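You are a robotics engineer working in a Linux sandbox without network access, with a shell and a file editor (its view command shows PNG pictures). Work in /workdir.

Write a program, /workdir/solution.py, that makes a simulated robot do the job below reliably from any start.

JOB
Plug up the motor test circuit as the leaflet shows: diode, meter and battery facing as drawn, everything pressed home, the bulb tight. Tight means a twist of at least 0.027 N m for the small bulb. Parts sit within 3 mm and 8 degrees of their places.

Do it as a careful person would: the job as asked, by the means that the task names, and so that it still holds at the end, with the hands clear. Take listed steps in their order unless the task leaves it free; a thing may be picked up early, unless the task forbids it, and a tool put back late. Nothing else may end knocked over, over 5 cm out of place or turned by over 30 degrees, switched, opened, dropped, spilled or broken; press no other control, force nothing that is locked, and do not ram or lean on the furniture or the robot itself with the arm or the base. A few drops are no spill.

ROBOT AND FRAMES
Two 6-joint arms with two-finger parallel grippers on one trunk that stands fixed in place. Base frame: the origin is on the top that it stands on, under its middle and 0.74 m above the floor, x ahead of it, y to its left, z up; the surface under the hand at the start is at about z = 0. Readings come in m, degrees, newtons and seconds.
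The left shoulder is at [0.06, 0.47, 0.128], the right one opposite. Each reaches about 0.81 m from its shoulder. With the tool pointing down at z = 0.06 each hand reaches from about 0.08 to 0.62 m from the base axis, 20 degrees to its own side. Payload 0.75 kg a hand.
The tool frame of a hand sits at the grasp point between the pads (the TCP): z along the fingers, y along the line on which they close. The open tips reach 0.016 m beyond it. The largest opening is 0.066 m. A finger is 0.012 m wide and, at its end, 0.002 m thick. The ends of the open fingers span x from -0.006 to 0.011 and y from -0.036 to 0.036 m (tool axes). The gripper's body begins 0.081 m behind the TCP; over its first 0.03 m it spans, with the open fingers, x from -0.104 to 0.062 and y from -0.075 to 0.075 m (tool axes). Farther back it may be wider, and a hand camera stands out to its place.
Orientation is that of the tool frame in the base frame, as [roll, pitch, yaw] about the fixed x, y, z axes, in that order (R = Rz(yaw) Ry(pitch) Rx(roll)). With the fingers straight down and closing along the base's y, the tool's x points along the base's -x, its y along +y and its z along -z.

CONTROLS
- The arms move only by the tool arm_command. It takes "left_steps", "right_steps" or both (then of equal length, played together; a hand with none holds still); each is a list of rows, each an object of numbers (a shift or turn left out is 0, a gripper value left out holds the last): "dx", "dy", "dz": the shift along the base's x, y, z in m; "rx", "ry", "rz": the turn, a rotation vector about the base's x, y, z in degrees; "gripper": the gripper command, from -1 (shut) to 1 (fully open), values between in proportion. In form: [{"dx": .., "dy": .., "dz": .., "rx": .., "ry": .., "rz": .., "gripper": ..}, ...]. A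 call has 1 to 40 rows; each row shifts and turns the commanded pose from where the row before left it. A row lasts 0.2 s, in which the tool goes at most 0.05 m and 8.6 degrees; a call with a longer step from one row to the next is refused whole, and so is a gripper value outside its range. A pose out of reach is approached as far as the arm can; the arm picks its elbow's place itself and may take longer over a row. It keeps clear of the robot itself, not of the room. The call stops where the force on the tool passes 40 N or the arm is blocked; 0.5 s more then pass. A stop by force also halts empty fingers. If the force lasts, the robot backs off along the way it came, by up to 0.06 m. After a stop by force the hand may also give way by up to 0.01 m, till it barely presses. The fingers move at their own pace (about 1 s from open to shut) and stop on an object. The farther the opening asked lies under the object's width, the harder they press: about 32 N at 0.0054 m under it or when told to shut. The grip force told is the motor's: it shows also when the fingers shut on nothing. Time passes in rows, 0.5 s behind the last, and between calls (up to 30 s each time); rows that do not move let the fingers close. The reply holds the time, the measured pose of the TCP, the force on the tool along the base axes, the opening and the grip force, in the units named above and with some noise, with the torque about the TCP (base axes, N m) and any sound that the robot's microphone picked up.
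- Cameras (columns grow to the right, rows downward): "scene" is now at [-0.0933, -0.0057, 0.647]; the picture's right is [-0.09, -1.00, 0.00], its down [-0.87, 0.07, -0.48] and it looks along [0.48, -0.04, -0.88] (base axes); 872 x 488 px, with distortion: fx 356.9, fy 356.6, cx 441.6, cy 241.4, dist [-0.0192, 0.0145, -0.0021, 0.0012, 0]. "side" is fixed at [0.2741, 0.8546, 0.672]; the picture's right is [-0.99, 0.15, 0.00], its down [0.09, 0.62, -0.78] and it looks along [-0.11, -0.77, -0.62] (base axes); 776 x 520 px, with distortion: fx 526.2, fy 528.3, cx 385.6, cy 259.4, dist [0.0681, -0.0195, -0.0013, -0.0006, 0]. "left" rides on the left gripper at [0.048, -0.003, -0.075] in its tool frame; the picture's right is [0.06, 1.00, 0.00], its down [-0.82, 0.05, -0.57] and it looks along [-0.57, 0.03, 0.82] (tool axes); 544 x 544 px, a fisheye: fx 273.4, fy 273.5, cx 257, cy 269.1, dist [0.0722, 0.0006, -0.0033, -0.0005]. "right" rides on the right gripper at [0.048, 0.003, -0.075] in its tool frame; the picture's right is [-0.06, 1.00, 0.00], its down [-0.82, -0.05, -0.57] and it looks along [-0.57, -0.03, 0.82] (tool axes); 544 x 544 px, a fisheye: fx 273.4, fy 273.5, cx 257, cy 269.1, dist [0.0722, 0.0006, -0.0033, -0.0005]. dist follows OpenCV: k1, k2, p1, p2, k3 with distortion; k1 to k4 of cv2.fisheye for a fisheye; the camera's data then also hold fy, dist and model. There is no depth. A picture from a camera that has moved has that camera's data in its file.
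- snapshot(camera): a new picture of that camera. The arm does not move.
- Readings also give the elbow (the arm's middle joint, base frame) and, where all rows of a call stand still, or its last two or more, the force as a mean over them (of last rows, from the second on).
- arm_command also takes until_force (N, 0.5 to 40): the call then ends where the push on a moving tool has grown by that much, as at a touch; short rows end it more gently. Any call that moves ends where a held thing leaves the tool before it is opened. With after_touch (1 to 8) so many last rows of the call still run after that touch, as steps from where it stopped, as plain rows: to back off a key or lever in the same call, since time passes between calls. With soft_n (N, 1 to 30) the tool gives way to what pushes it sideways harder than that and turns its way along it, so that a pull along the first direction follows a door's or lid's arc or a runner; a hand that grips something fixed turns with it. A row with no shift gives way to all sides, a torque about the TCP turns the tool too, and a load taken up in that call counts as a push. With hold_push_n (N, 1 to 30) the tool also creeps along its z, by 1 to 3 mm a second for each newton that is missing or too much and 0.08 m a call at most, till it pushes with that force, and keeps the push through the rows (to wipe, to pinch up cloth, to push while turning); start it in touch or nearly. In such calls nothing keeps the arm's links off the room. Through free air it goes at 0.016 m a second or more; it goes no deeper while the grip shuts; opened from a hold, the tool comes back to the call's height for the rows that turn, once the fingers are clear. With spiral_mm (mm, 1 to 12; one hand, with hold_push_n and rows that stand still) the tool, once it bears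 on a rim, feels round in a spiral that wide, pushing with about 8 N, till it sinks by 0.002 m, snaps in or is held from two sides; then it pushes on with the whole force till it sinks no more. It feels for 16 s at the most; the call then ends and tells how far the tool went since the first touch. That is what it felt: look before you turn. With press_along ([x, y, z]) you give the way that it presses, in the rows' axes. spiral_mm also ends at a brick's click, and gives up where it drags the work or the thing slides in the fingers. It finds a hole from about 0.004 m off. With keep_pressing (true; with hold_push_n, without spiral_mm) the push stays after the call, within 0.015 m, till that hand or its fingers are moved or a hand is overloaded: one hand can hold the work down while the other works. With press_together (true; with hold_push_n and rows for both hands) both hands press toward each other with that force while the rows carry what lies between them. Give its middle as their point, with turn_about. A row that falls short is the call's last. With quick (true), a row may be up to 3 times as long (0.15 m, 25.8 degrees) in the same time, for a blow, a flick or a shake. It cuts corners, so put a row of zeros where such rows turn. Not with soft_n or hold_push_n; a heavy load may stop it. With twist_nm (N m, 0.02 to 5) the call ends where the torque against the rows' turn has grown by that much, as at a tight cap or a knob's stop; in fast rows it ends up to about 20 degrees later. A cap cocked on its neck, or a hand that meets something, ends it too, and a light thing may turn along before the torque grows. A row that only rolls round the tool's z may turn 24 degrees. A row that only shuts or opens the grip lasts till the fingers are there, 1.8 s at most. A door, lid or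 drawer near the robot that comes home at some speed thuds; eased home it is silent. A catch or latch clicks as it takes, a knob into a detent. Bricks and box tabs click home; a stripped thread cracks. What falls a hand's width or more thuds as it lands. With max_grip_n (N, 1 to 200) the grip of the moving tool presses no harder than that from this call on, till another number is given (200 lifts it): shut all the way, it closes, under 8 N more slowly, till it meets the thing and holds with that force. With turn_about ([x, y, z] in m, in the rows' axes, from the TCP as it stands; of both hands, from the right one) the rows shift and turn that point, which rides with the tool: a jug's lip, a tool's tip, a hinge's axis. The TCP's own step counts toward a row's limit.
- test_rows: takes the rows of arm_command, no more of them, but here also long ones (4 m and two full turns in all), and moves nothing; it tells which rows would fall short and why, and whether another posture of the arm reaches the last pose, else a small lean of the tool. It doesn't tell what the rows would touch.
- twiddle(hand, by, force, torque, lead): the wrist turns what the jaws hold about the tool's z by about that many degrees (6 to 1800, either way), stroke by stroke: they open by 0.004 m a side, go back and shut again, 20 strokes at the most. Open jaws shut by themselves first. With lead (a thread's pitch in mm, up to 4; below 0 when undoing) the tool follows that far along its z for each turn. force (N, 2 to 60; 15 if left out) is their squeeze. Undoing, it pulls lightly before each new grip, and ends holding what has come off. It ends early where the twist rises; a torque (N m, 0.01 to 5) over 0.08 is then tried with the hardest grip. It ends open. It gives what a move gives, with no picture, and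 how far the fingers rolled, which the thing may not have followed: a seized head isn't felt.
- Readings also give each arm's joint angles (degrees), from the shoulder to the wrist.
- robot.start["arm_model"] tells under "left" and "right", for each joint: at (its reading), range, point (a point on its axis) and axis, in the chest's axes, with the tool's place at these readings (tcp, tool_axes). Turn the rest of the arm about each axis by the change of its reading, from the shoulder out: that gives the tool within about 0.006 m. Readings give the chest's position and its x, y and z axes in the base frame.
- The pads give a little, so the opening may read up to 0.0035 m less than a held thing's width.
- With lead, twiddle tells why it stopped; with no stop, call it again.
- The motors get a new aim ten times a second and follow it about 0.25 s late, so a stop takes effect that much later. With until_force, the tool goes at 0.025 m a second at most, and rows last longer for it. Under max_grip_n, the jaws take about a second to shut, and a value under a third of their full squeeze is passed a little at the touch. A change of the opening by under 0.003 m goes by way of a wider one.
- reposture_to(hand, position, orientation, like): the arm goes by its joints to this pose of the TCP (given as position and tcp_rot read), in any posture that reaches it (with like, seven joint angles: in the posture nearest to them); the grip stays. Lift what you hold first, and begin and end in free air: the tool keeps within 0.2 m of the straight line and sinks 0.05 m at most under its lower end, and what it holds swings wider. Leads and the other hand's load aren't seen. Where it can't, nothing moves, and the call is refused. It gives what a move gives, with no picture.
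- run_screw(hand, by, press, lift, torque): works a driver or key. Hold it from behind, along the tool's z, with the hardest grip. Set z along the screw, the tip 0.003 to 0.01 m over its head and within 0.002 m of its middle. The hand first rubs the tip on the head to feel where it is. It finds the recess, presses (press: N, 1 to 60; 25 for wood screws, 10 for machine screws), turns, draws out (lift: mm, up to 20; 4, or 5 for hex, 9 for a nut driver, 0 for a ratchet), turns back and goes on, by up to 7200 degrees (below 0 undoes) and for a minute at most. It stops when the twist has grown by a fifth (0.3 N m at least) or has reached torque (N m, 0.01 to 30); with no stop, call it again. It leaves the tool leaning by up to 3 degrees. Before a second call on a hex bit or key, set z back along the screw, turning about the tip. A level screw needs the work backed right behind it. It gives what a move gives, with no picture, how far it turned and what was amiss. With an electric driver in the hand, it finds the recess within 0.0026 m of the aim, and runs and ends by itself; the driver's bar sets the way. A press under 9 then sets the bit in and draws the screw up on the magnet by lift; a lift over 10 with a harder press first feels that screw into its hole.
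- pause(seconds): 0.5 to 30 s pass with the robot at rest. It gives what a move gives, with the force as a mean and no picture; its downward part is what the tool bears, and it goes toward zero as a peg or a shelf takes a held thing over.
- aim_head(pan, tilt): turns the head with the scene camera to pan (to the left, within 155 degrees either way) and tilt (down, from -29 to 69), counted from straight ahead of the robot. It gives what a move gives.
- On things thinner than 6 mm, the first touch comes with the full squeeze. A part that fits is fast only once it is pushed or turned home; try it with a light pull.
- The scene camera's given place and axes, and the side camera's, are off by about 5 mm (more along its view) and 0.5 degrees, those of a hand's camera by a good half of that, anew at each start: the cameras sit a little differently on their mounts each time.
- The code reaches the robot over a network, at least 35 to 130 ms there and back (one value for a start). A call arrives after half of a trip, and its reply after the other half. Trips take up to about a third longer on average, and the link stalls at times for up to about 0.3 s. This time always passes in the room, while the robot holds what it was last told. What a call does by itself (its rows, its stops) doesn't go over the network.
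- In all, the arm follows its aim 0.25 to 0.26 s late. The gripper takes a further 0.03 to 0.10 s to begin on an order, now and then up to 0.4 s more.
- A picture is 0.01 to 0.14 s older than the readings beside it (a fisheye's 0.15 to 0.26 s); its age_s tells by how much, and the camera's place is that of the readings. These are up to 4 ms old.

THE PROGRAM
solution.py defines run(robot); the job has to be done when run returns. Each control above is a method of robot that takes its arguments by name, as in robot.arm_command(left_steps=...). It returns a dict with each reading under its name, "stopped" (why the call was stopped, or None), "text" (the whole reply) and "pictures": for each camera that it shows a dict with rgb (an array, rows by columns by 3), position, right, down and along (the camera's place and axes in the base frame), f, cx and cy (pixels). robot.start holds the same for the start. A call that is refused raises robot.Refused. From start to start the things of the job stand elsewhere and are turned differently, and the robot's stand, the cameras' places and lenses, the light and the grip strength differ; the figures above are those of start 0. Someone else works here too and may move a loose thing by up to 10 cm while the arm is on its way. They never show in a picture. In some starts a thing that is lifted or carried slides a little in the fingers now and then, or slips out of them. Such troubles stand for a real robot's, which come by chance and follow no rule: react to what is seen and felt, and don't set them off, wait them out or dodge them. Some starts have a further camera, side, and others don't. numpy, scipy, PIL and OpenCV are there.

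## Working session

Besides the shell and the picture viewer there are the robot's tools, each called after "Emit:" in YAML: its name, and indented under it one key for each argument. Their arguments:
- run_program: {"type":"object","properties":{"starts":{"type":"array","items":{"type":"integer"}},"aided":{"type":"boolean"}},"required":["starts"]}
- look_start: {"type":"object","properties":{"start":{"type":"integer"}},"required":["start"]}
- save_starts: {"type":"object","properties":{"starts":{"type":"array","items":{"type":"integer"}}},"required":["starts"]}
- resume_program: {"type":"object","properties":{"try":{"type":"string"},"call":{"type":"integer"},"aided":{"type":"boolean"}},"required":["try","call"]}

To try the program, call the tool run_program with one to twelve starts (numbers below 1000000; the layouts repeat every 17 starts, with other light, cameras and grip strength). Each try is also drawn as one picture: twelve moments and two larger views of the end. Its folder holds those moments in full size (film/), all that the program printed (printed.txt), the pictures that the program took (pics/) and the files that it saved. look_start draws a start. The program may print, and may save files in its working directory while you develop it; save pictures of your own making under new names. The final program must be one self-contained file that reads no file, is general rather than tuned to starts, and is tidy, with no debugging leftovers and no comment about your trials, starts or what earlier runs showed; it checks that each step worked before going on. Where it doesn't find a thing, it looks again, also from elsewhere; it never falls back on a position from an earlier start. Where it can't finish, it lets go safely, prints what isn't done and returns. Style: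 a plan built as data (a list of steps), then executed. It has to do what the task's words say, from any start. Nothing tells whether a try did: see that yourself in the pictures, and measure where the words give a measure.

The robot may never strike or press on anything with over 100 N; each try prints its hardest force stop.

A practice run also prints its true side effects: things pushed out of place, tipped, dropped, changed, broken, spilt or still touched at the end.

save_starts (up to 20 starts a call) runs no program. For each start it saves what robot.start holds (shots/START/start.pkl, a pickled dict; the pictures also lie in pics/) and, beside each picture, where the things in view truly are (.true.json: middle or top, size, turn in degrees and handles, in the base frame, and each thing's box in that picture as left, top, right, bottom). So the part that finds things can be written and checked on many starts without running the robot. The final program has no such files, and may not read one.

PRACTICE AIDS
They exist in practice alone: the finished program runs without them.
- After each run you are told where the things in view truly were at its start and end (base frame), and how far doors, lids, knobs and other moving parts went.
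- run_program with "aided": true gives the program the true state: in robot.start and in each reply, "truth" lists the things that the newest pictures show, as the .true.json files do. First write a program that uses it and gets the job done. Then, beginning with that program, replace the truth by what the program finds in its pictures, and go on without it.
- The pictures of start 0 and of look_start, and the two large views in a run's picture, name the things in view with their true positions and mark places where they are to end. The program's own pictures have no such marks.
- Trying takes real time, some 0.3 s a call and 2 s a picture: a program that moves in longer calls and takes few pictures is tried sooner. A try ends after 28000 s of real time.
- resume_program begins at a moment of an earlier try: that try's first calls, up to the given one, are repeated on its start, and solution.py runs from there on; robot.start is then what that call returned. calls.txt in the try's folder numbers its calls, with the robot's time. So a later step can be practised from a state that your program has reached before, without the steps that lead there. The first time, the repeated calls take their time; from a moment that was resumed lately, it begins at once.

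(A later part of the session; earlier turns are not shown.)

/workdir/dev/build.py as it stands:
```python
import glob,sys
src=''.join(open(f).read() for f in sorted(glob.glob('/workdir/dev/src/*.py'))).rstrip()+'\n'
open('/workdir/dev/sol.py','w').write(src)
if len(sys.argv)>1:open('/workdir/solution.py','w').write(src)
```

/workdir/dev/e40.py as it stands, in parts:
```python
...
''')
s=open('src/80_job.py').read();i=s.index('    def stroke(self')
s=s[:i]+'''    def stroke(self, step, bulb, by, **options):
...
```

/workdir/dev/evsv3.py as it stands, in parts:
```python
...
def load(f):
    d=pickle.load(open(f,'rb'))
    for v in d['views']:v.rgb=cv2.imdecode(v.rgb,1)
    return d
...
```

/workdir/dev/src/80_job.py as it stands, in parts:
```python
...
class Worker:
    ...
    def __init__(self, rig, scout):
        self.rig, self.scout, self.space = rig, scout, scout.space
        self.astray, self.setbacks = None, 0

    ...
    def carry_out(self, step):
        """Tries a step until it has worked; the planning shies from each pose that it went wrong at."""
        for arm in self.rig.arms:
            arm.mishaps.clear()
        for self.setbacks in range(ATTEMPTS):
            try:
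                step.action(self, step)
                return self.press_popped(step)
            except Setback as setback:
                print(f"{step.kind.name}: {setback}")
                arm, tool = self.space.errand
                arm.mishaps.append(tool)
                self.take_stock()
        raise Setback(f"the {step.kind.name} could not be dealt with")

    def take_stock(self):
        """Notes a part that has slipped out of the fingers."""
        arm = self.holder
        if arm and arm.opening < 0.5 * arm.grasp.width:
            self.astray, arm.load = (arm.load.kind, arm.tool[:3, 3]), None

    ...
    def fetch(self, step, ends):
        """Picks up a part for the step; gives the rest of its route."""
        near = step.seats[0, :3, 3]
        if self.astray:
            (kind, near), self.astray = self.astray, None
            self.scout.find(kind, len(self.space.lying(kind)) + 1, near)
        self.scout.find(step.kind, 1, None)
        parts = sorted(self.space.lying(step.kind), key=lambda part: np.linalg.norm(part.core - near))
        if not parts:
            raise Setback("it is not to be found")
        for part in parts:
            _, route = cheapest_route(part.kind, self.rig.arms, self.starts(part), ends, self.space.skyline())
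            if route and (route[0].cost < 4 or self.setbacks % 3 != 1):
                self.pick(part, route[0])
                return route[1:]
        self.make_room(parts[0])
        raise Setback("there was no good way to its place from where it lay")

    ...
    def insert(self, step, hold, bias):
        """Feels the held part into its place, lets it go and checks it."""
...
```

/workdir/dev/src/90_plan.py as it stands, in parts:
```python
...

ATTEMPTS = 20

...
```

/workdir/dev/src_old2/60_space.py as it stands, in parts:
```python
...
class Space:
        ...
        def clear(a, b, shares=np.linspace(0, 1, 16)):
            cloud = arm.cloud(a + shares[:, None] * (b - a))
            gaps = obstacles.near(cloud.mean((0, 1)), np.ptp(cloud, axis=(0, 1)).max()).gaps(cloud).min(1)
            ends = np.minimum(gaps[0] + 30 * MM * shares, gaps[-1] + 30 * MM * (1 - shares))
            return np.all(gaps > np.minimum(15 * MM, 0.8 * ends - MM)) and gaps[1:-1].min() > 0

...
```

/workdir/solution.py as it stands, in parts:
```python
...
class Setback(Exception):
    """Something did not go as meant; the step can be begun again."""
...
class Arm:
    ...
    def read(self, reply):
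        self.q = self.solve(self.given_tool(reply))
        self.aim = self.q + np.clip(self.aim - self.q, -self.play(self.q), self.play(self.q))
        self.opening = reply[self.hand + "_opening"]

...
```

```bash
cd /workdir; awk '/===== set_in knob/{p=1} p' runs/037_start113/trace.txt | grep -v "follow\|registered\|spread" | grep -B9 -A3 "no good way" | cut -c1-190; awk '/===== set_in knob/{p=1} p' runs/037_start113/trace.txt | grep "search" | awk '{for(i=1;i<=NF;i++) if($i=="score" && $(i+1)>45) print}' | cut -c1-150; python3 - <<'E'
import glob,cv2,numpy as np
fs=sorted(glob.glob('/workdir/runs/037_start113/film/*.png'));im=cv2.imread(fs[-1]);h,w=im.shape[:2]
a=cv2.resize(im[int(.35*h):int(.85*h),:int(.3*w)],(560,520),interpolation=cv2.INTER_CUBIC)
ps=sorted(glob.glob('/workdir/runs/037_start113/pics/*_left.png'),key=lambda f:int(f.split('/')[-1].split('_')[0]))
import json
best=sorted(ps[-200:],key=lambda f:np.linalg.norm(np.array(json.load(open(f[:-3]+'json'))['position'])[:2]-[.16,.39]))[:2]
print(best,[json.load(open(f[:-3]+'json'))['position'] for f in best])
g=lambda x:(255*(x/255.)**.6).astype(np.uint8)
cv2.imwrite('/workdir/v/a.png',g(np.hstack([a]+[cv2.resize(cv2.imread(f),(520,520)) for f in best])))
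E
```

```text
1242 2075.7  search #330 knob at [ 88.5 -50.5  10.5] tilt 95 score -47 share 0.61 cpu 0.5
1247 2086.7  search #331 link at [ 91.8 310.5  16.4] tilt 88 score -45 share 0.77 cpu 1.3
1247 2086.7  search #332 link at [ 96.1 321.2   4.1] tilt 23 score -22 share 0.88 cpu 1.3
1247 2086.7  search #333 knob at [ 92.3 303.3  22.9] tilt 90 score -22 share 0.47 cpu 0.4
1252 2096.0  search #334 link at [  25.8 -329.5   19.1] tilt 90 score -26 share 0.53 cpu 1.2
1252 2096.0  search #335 link at [  26. -328.   19.] tilt 90 score -16 share 0.46 cpu 1.3
1252 2096.0  search #336 knob at [  27.2 -336.2   22.8] tilt 90 score -5 share 0.56 cpu 0.5
1252 2096.0  search #337 knob at [  26.3 -339.2   17.9] tilt 99 score 14 share 0.70 cpu 0.6
1252 2096.0  route knob 0 8388 cost inf 
1252 2096.0 SETBACK there was no good way to its place from where it lay
1257 2107.8  search #338 link at [  27.3 -341.7   23. ] tilt 180 score -86 share 0.32 cpu 1.2
1257 2107.8  search #339 link at [  20.5 -341.6   22.9] tilt 180 score -80 share 0.33 cpu 1.2
1257 2107.8  search #340 knob at [  23.1 -349.3   22.9] tilt 90 score -28 share 0.32 cpu 0.6
--
1303 2189.6  search #352 knob at [   0.1 -116.1   46.9] tilt 90 score 5 share 0.59 cpu 0.4
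1308 2199.2  search #353 link at [-45.5 216.1  28.1] tilt 90 score -65 share 0.29 cpu 1.4
1308 2199.2  search #354 knob at [-51.  217.2  38.8] tilt 90 score -21 share 0.32 cpu 0.4
1308 2199.2  search #355 knob at [-43.4 213.9  22.9] tilt 90 score -77 share 0.33 cpu 0.4
1314 2212.6  search #356 link at [-85.8  38.8  26.1] tilt 119 score -69 share 0.50 cpu 1.1
1314 2212.6  search #357 link at [-75.9  40.5  19. ] tilt 90 score -40 share 0.55 cpu 1.0
1314 2212.6  search #358 knob at [-85.5  37.5  19.5] tilt 0 score -51 share 0.47 cpu 0.4
1314 2212.6  search #359 knob at [-88.4  26.8  22.8] tilt 90 score -28 share 0.94 cpu 0.5
1314 2212.6  route knob 0 8388 cost inf 
1314 2212.6 SETBACK there was no good way to its place from where it lay
1319 2222.6  search #360 link at [-99.3  14.6  28. ] tilt 90 score -117 share 0.30 cpu 1.1
1319 2222.6  search #361 link at [-100.6   22.9   23. ] tilt 180 score -139 share 0.28 cpu 1.1
1319 2222.6  search #362 knob at [-100.3   38.    35. ] tilt 87 score -87 share 0.24 cpu 0.4
652 1131.6  search #178 link at [  2.5 108.8  52. ] tilt 90 score 47 share 0.66 cpu 1.4
652 1131.6  search #179 link at [  1.3 107.2  47. ] tilt 1 score 56 share 0.89 cpu 1.3
1325 2237.9  search #364 link at [  56.7 -109.    49.9] tilt 1 score 88 share 0.99 cpu 1.5
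1325 2237.9  search #365 link at [  56.7 -109.    49.8] tilt 1 score 90 share 0.99 cpu 1.3
['/workdir/runs/037_start113/pics/1222_left.png', '/workdir/runs/037_start113/pics/1072_left.png'] [[0.1694, 0.3872, 0.2224], [0.1697, 0.3856, 0.2227]]
```

View /workdir/v/a.png

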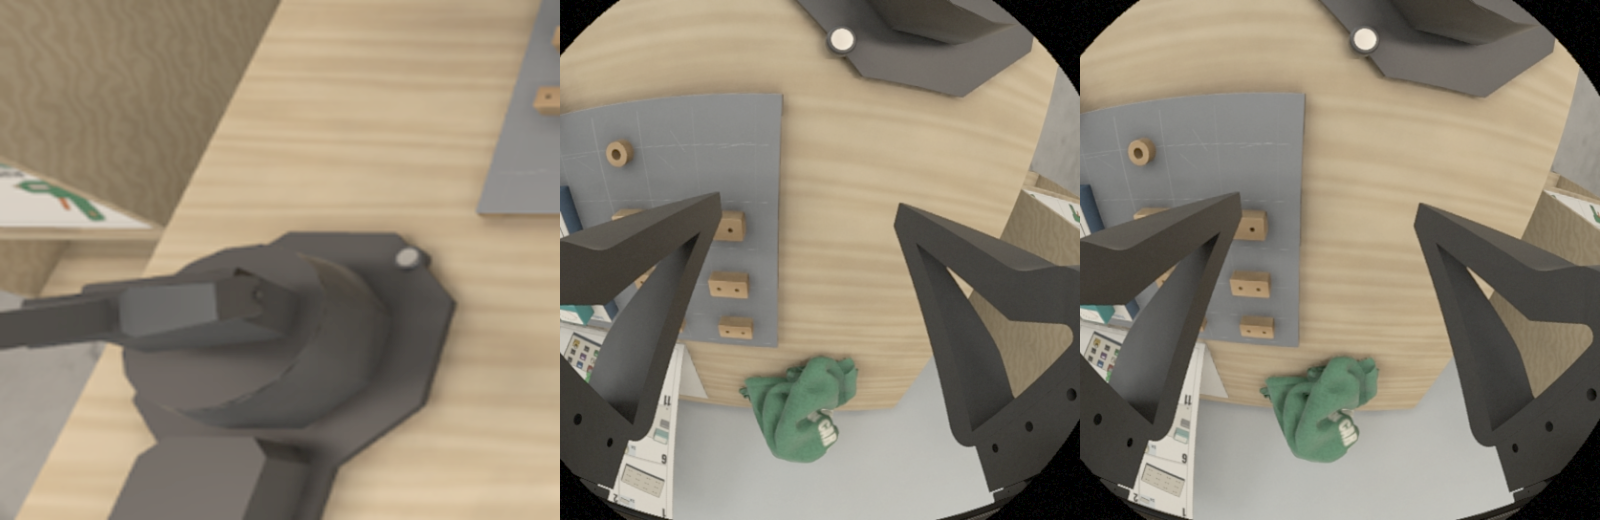

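```bash
cd /workdir/runs; for s in 103 105 110 111 104; do echo "== $s"; grep -v "follow\|registered\|spread" 037_start$s/trace.txt | grep -B3 -A16 "SETBACK the .* \(held up\|stopped\)" | cut -c1-150 | grep -v "inhand\|glide.*dq.*xx" | cut -c1-135 | head -20; done
```

```text
== 103
462 799.2   wind 320 False Tz 0.04
464 802.2   glide left 40 err [ 1.3 -1.7  3.1] [-0.5 -0.4  0. ] dq [-0.0, -0.03, -0.54, -0.12, -0.03, 0.01]
469 814.8   glide left 37 err [ -0.8   0.7 -17. ] [ 1.8  0.9 -0.1] dq [0.01, 2.01, -0.36, 0.08, 0.34, -0.14]
469 814.8 SETBACK the left hand is held up
471 818.0   glide left 54 err [ 1.5 -0.2 -2.1] [0.2 0.  0.3] dq [-0.11, 0.43, -0.36, -0.08, 0.12, 0.19]
475 824.4   glide left 20 err [-0.3 -1.   5.7] [-0.4 -0.   0. ] dq [0.01, -0.28, -0.59, 0.17, 0.51, 0.03]
476 825.9   glide left 14 err [0.5 1.1 0.2] [ 0.  -0.3 -0.1] dq [0.0, -0.31, 0.52, -0.28, -0.34, -0.02]
477 826.7   glide left 4 err [-1.2  0.8 -0.2] [0.1 0.3 0. ] dq [-0.0, -0.1, 0.22, 0.22, 0.11, -0.01]
478 829.7   bear left 22 {} - went [ 0.3 -1.8 -6.8] [-1.2 -0.4 -0. ] open 25.3 tool [ 2.5 34.  66.3]
479 831.5   glide left 55 err [ -0.3   1.3 -18.2] [0.5 0.3 0. ] dq [-0.05, 0.39, 2.78, 0.06, -2.59, -0.06]
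482 836.7  refit #115 bulb moved [-0.1 -0.7 -0.9] [-0.2 -1.1 -0. ] score 82 share 0.91
483 838.3   glide left 18 err [1.2 0.7 3.1] [-0.3 -0.1  0.2] dq [-0.14, -0.37, 0.06, -0.02, -0.0, 0.07]
484 839.7   glide left 15 err [-0.9  0.2 -1.9] [ 0.2  0.2 -0.2] dq [0.04, 0.14, 0.11, 0.09, 0.02, -0.16]
485 840.5   glide left 5 err [ 0.2 -0.5  0. ] [-0.1 -0.   0. ] dq [0.0, 0.05, -0.1, 0.01, -0.04, 0.01]
486 841.5   glide left 3 err [ 0.1  0.3 -1.9] [-0.1 -0.   0. ] dq [-0.02, -0.08, 0.51, 0.01, -0.51, -0.02]
487 843.6   shut left 18.0 -> 13.8 moved [-0.4  0.5 -0.5] [0. 0. 0.]
488 854.5    ! arm_command ['stopped in row 30 (left hand): the torque grew by the amount asked; the commanded pose is now the measured
488 854.5   bear left 1.5 {'twist_nm': 0.06} - went [-0.3 -0.9 -3.5] [-1.1 -0.3 74.3] open 13.9 tool [ 0.3 35.  74.3]
488 854.5   wind 286 True Tz -0.09
490 857.1   glide left 40 err [ 0.1 -0.3  3.9] [-0.2 -0.1  0.1] dq [-0.01, -0.17, -0.45, 0.03, 0.39, 0.09]
== 105
167 308.5   glide left 9 err [ 1.4 -0.5  9.5] [-0.4 -0.5 -0. ] dq [-0.04, -0.3, -1.09, -0.26, 0.71, 0.17]
167 308.5 SETBACK the left hand is held up
168 309.3   glide left 3 err [ 0.5 -0.3 -4.8] [ 0.2  0.2 -0. ] dq [-0.03, 0.57, -0.25, 0.04, -0.04, -0.05]
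169 309.3  route link 1 552 cost 3.1 l/w14/l29/c0.0+0.0/g5.0 l/w14/l30/c0.0+3.1/g6.5
170 310.7   glide left 4 err [-0.3  0.2 -4.5] [0.5 0.3 0.2] dq [0.04, 0.49, -0.22, -0.15, 0.2, 0.38]
171 311.6   glide left 3 err [-1.  -1.3  1.9] [-0.2  0.2 -0.4] dq [0.02, 0.21, -0.69, 0.37, 0.49, -0.24]
172 312.4   glide left 6 err [ 0.3  0.2 -0.3] [-0.  -0.4  0.1] dq [0.07, -0.33, 0.72, -0.24, -0.66, -0.04]
173 314.6   bear left 2 {} - went [-1.  -0.2 -9.1] [-0.7 -0.4 -0.1] open 12.8 part z 42.9
174 317.7    ! arm_command ['heard: snap']
174 317.7   bear left 22 {} snap went [ 0.7 -1.3 -7.5] [-2.5 -1.1  0. ] open 12.8 part z 35.9
179 325.2   glide left 55 err [  0.3   1.7 -18.8] [ 0.9  0.1 -0.1] dq [0.01, 1.0, 1.47, -0.08, -1.59, -0.75]
180 325.2  refit #37 link moved [0.1 0.  1.7] [-0.9 -0.2  0.1] score 240 share 0.99
180 325.2  TRUTH board [0.341, -0.001, 0.024] -90.0 link(56,-108 z22 t0 y-90)
180 325.2 ===== set_in link 1 0 cpu 62 wall 622
180 325.2  route link 129 668 cost 3.6 r/w32/l29/c0.6+0.5/g6.5 l/w14/l78/c0.1+0.0/g5.0 l/w14/l0/c0.1+0.0/g6.5
184 337.1  refit #38 link moved [-0.8 -0.8  0.2] [-0.3  0.4  0.1] score 301 share 0.83
184 337.1  refit #39 link moved [-0.7 -0.8  0.1] [-0.3  0.  -0.1] score 266 share 0.78
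== 110
483 838.6   wind 320 False Tz 0.05
485 841.8   glide left 40 err [ 1.6 -2.1  2.7] [-0.5 -0.5  0. ] dq [0.03, 0.08, -0.65, -0.24, -0.09, 0.07]
490 854.3   glide left 34 err [  1.4  -1.1 -17.6] [1.2 0.6 0. ] dq [-0.07, 2.08, -0.39, -0.01, -0.39, -0.06]
490 854.3 SETBACK the left hand is held up
492 857.1   glide left 56 err [-1.6 -1.1  1. ] [-0.2  0.1 -0. ] dq [0.14, -0.06, -0.09, 0.16, -0.01, 0.15]
496 863.7   glide left 22 err [-1.5 -1.1  0.9] [-0.1 -0.1  0.1] dq [0.21, -0.07, -0.05, -0.04, -0.04, 0.35]
497 864.9   glide left 9 err [ 1.   1.3 -0.3] [-0.1 -0.   0.2] dq [-0.18, -0.28, 0.57, 0.05, -0.42, -0.03]
498 865.7   glide left 4 err [-0.1  0.1 -0.5] [ 0.4  0.  -0. ] dq [0.06, 0.3, -0.45, -0.15, 0.49, 0.03]
499 868.7   bear left 22 {} - went [ 1.  -3.6 -6. ] [-2.1 -1.  -0.1] open 25.4 tool [ 4.5 31.9 66.7]
500 870.5   glide left 55 err [ -0.9   1.  -18.3] [0.9 0.4 0. ] dq [0.03, 0.78, 2.07, 0.02, -1.87, 0.07]
503 875.5  refit #136 bulb moved [-0.  -0.6 -1.5] [-0.  -0.7 -0. ] score 88 share 0.88
504 877.1   glide left 19 err [-1.   1.4  1.5] [-0.  0.  0.] dq [0.02, -0.51, 0.64, 0.04, -0.16, 0.06]
505 878.5   glide left 14 err [ 0.2 -0.7  0.1] [-0.1 -0.1 -0. ] dq [0.02, 0.05, -0.11, -0.02, -0.1, -0.02]
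506 879.7   glide left 7 err [-0.2  0.8 -1.2] [ 0.1  0.  -0. ] dq [-0.02, -0.11, 0.43, 0.01, -0.26, -0.05]
507 880.5   glide left 2 err [ 0.5 -0.8  0.6] [ 0.1  0.  -0. ] dq [-0.01, 0.3, -0.65, 0.01, 0.42, -0.04]
508 882.1   shut left 18.0 -> 13.9 moved [-0.2  0.5 -0. ] [0. 0. 0.]
509 889.9    ! arm_command ['stopped in row 29 (left hand): the torque grew by the amount asked; the commanded pose is now the measured
509 889.9   bear left 1.5 {'twist_nm': 0.06} - went [-0.5 -0.2 -1.3] [-0.7 -0.2 79.4] open 13.9 tool [ 0.3 34.9 79.4]
509 889.9   wind 281 True Tz -0.07
511 892.5   glide left 40 err [-0.5  1.3  4.4] [-0.3 -0.2  0.1] dq [-0.01, -0.77, 0.53, -0.02, -0.12, 0.12]
== 111
360 623.8   glide left 2 err [-0.8 -0.2  2.3] [-0.2 -0.6 -0.4] dq [0.03, -0.19, -0.02, 0.35, 0.03, -0.84]
361 624.6   glide left 2 err [ 0.5  0.5 -2.5] [0.4 0.6 0.4] dq [0.02, 0.14, 0.02, -0.76, 0.01, 1.24]
362 625.4   glide left 3 err [ 2.6 -1.6  3.3] [-0.4 -0.5  0.3] dq [0.0, 0.17, -0.58, -0.11, -0.38, 0.1]
362 625.4 SETBACK the left hand is held up
364 628.4   glide left 55 err [-1.5 -0.6  0.3] [ 0.   0.1 -0.3] dq [0.11, -0.0, -0.07, 0.04, 0.25, -0.0]
365 628.4  route diode 1 291 cost 2.9 r/w36/l60/c0.0+0.0/g5.0 l/w20/l59/c0.1+0.0/g5.0 l/w20/l15/c0.1+0.2/g6.5
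371 639.4  offered #106 diode moved [-0.4 -2.5 -2.7] [-1.2 -0.4 -0.2] score 255 share 0.92
371 639.4  offered #107 diode moved [-0.2 -3.3 -3.3] [-0.8  0.1 -0.1] score 153 share 0.77
371 639.4  refit #108 diode moved [ 0.1 -0.1 -0.1] [-0.1  0.1  0. ] score 267 share 0.90
372 642.1   glide left 37 err [ 0.7  0.6 -0.4] [ 0.2 -0.2  0.1] dq [-0.01, -0.04, -0.01, -0.49, -0.17, 0.31]
373 642.1  offered #109 diode moved [-1.4  0.8 -2.8] [0.8 0.6 0.4] score 281 share 0.92
373 642.1  offered #110 diode moved [-1.6  0.4 -3. ] [0.7 0.5 0.5] score 193 share 0.80
373 642.1  refit #111 diode moved [-0.1  0.   0. ] [ 0.   0.1 -0.2] score 290 share 0.91
374 644.4   glide left 13 err [-0.4 -0.4  0.1] [-0.5  0.  -0.1] dq [-0.05, 0.03, 0.26, 1.37, 0.01, -1.34]
375 645.2   glide left 7 err [-1.3  0.1  0.6] [-0.  -0.1 -0.2] dq [0.08, -0.14, 0.08, -0.01, 0.1, -0.13]
376 646.1   glide left 4 err [ 0.7 -0.6  0. ] [ 0.1 -0.2 -0.1] dq [-0.02, 0.15, -0.25, -0.24, 0.05, -0.0]
377 647.4   shut left 200.0 -> 19.0 moved [ 0.7  0.3 -0.4] [0.1 0.1 0.2]
379 650.4   glide right 70 err [-1.2  1.2 -0.7] [-0.   0.1 -0.1] dq [0.32, 0.03, 0.1, 0.09, -0.37, 0.2]
== 104
617 1086.5   glide right 45 err [-0.2  1.4 -0.4] [-0.1  0.  -0.1] dq [0.07, 0.38, -0.27, 0.01, -0.01, 0.16]
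619 1088.7    ! arm_command ['stopped in row 1 (right hand): the held thing left the tool; the commanded pose is now the measured one']
619 1088.7 SETBACK the right arm was stopped: stopped in row 1 (right hand): the held thing left the tool; the commanded pose is now th
624 1096.4  search #150 motor at [-183.3 -185.4   13.9] tilt 95 score 226 share 0.57 cpu 1.9
624 1096.4  search #151 motor at [-183.1 -185.8   17.1] tilt 95 score 442 share 0.70 cpu 1.6
624 1096.4  leads motor 0 cpu 0.0
624 1096.4  leads propeller 0 cpu 0.0
624 1096.4  route motor 251 1200 cost 3.2 r/w38/l9/c0.1+0.1/g6.5 l/w34/l52/c0.5+0.0/g5.0 l/w34/l15/c0.5+0.2/g6.5
627 1107.8  refit #152 motor moved [-0.3 -0.1 -0.9] [-0.6 -0.8 -0.1] score 406 share 0.80
627 1107.8  refit #153 motor moved [-0.4 -0.1 -1. ] [-0.3 -0.5 -0.1] score 420 share 0.74
628 1110.2   glide right 35 err [-0.6  0.1  0.6] [-0.1  0.  -0.5] dq [0.15, -0.07, -0.07, -0.02, 0.17, 0.69]
629 1111.4   glide right 8 err [-0.8 -0.1  0. ] [0.1 0.2 0.3] dq [0.01, -0.04, 0.07, 0.25, 0.01, -0.45]
630 1112.5   glide right 4 err [ 0.6 -0.6 -0.5] [-0.2 -0.3 -0.3] dq [0.14, 0.03, 0.04, -0.55, -0.09, 0.82]
631 1113.9   shut right 200.0 -> 37.0 moved [0. 0. 0.] [-0.4  0.2  0.1]
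632 1115.9   glide right 45 err [-0.3 -0.2 -0.7] [-0.4  0.2 -0. ] dq [0.03, 0.37, -0.18, 0.02, 0.29, 0.07]
638 1126.6  offered #156 motor moved [-1.5 -0.6  1.9] [ 0.3 -0.4  0.4] score 248 share 0.81
638 1126.6  refit #157 motor moved [-0.2 -0.3 -0.2] [ 0.1 -0.1 -0.2] score 140 share 0.70
```

```bash
cd /workdir/dev; for f in $(grep -l "not to be found" ../runs/0{2[3-9],3}*_*/trace.txt); do echo $f $(grep -c "SETBACK it is not to be found" $f) $(grep "=====" $f | tail -1 | cut -c1-50); done
python3 - <<'E'
def sub(f,a,b):
    s=open(f).read(); assert s.count(a)==1,(f,s.count(a)); open(f,'w').write(s.replace(a,b))
sub('src/80_job.py','self.astray, self.setbacks = None, 0','self.astray, self.setbacks, self.vain_searches = None, 0, 0')
sub('src/80_job.py','''            arm.mishaps.clear()
        for self.setbacks in range(ATTEMPTS):
            try:''','''            arm.mishaps.clear()
        self.vain_searches = 0
        for self.setbacks in range(ATTEMPTS):
            try:''')
sub('src/80_job.py','''                self.take_stock()
        raise Setback(f"the {step.kind.name} could not be dealt with")''','''                self.take_stock()
            if self.vain_searches == SEARCHES:
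                break
        raise Setback(f"the {step.kind.name} could not be dealt with")''')
sub('src/80_job.py','''        if not parts:
            raise Setback("it is not to be found")''','''        if not parts:
            self.vain_searches += 1
            raise Setback("it is not to be found")''')
sub('src/90_plan.py','ATTEMPTS = 20','ATTEMPTS, SEARCHES = 20, 2')
E
python3 build.py x; cp ../solution.py final_v3.py; diff final_v2.py final_v3.py; cd /tmp && python3 -B -c "
import sys; sys.path.insert(0,'/workdir'); import solution as s; print(len(s.PLAN), s.ATTEMPTS, s.SEARCHES)"
```

```text
../runs/025_start34/trace.txt 1 1054 1779.5 ===== set_in battery 2 0 cpu 206 wall
../runs/025_start45/trace.txt 6 log('=====',step.action.__name__,step.kind.nam
../runs/029_start68/trace.txt 3 log('=====',step.action.__name__,step.kind.nam
../runs/037_start113/trace.txt 3 log('=====',step.action.__name__,step.kind.nam
1928a1929,1941
>     def notice_moved(self, point, survey):
>         """Notes the parts that a survey shows to have been moved close to the point, and forgets where they were."""
>         known = len(self.space.loose)
>         for kind in KINDS:
>             if any(np.linalg.norm(part.core - point) < 0.18 for part in self.space.lying(kind)):
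>                 for lead, score in survey.leads(kind, self.space.taken()):
>                     if score > 100 and np.linalg.norm(lead - point) < 0.07 and self.space.taken().gaps(lead) > 4 * MM:
>                         self.inspect(kind, lead, survey.views)
>         for moved in self.space.loose[known:]:
>             earlier = [part for part in self.space.lying(moved.kind) if part.views is not survey.views]
>             if earlier:
>                 self.space.loose.remove(min(earlier, key=lambda part: np.linalg.norm(part.core - moved.core)))
> 
1936c1949,1951
<                 self.follow_leads(kind, count, Survey(views), 0)
---
>                 survey = Survey(views)
>                 self.follow_leads(kind, count, survey, 0)
>                 self.notice_moved(point, survey)
1957c1972
<         self.astray, self.setbacks = None, 0
---
>         self.astray, self.setbacks, self.vain_searches = None, 0, 0
1966a1982
>         self.vain_searches = 0
1975a1992,1993
>             if self.vain_searches == SEARCHES:
>                 break
2014a2033
>             self.vain_searches += 1
2347c2366
< ATTEMPTS = 12
---
> ATTEMPTS, SEARCHES = 20, 2
17 20 2
```

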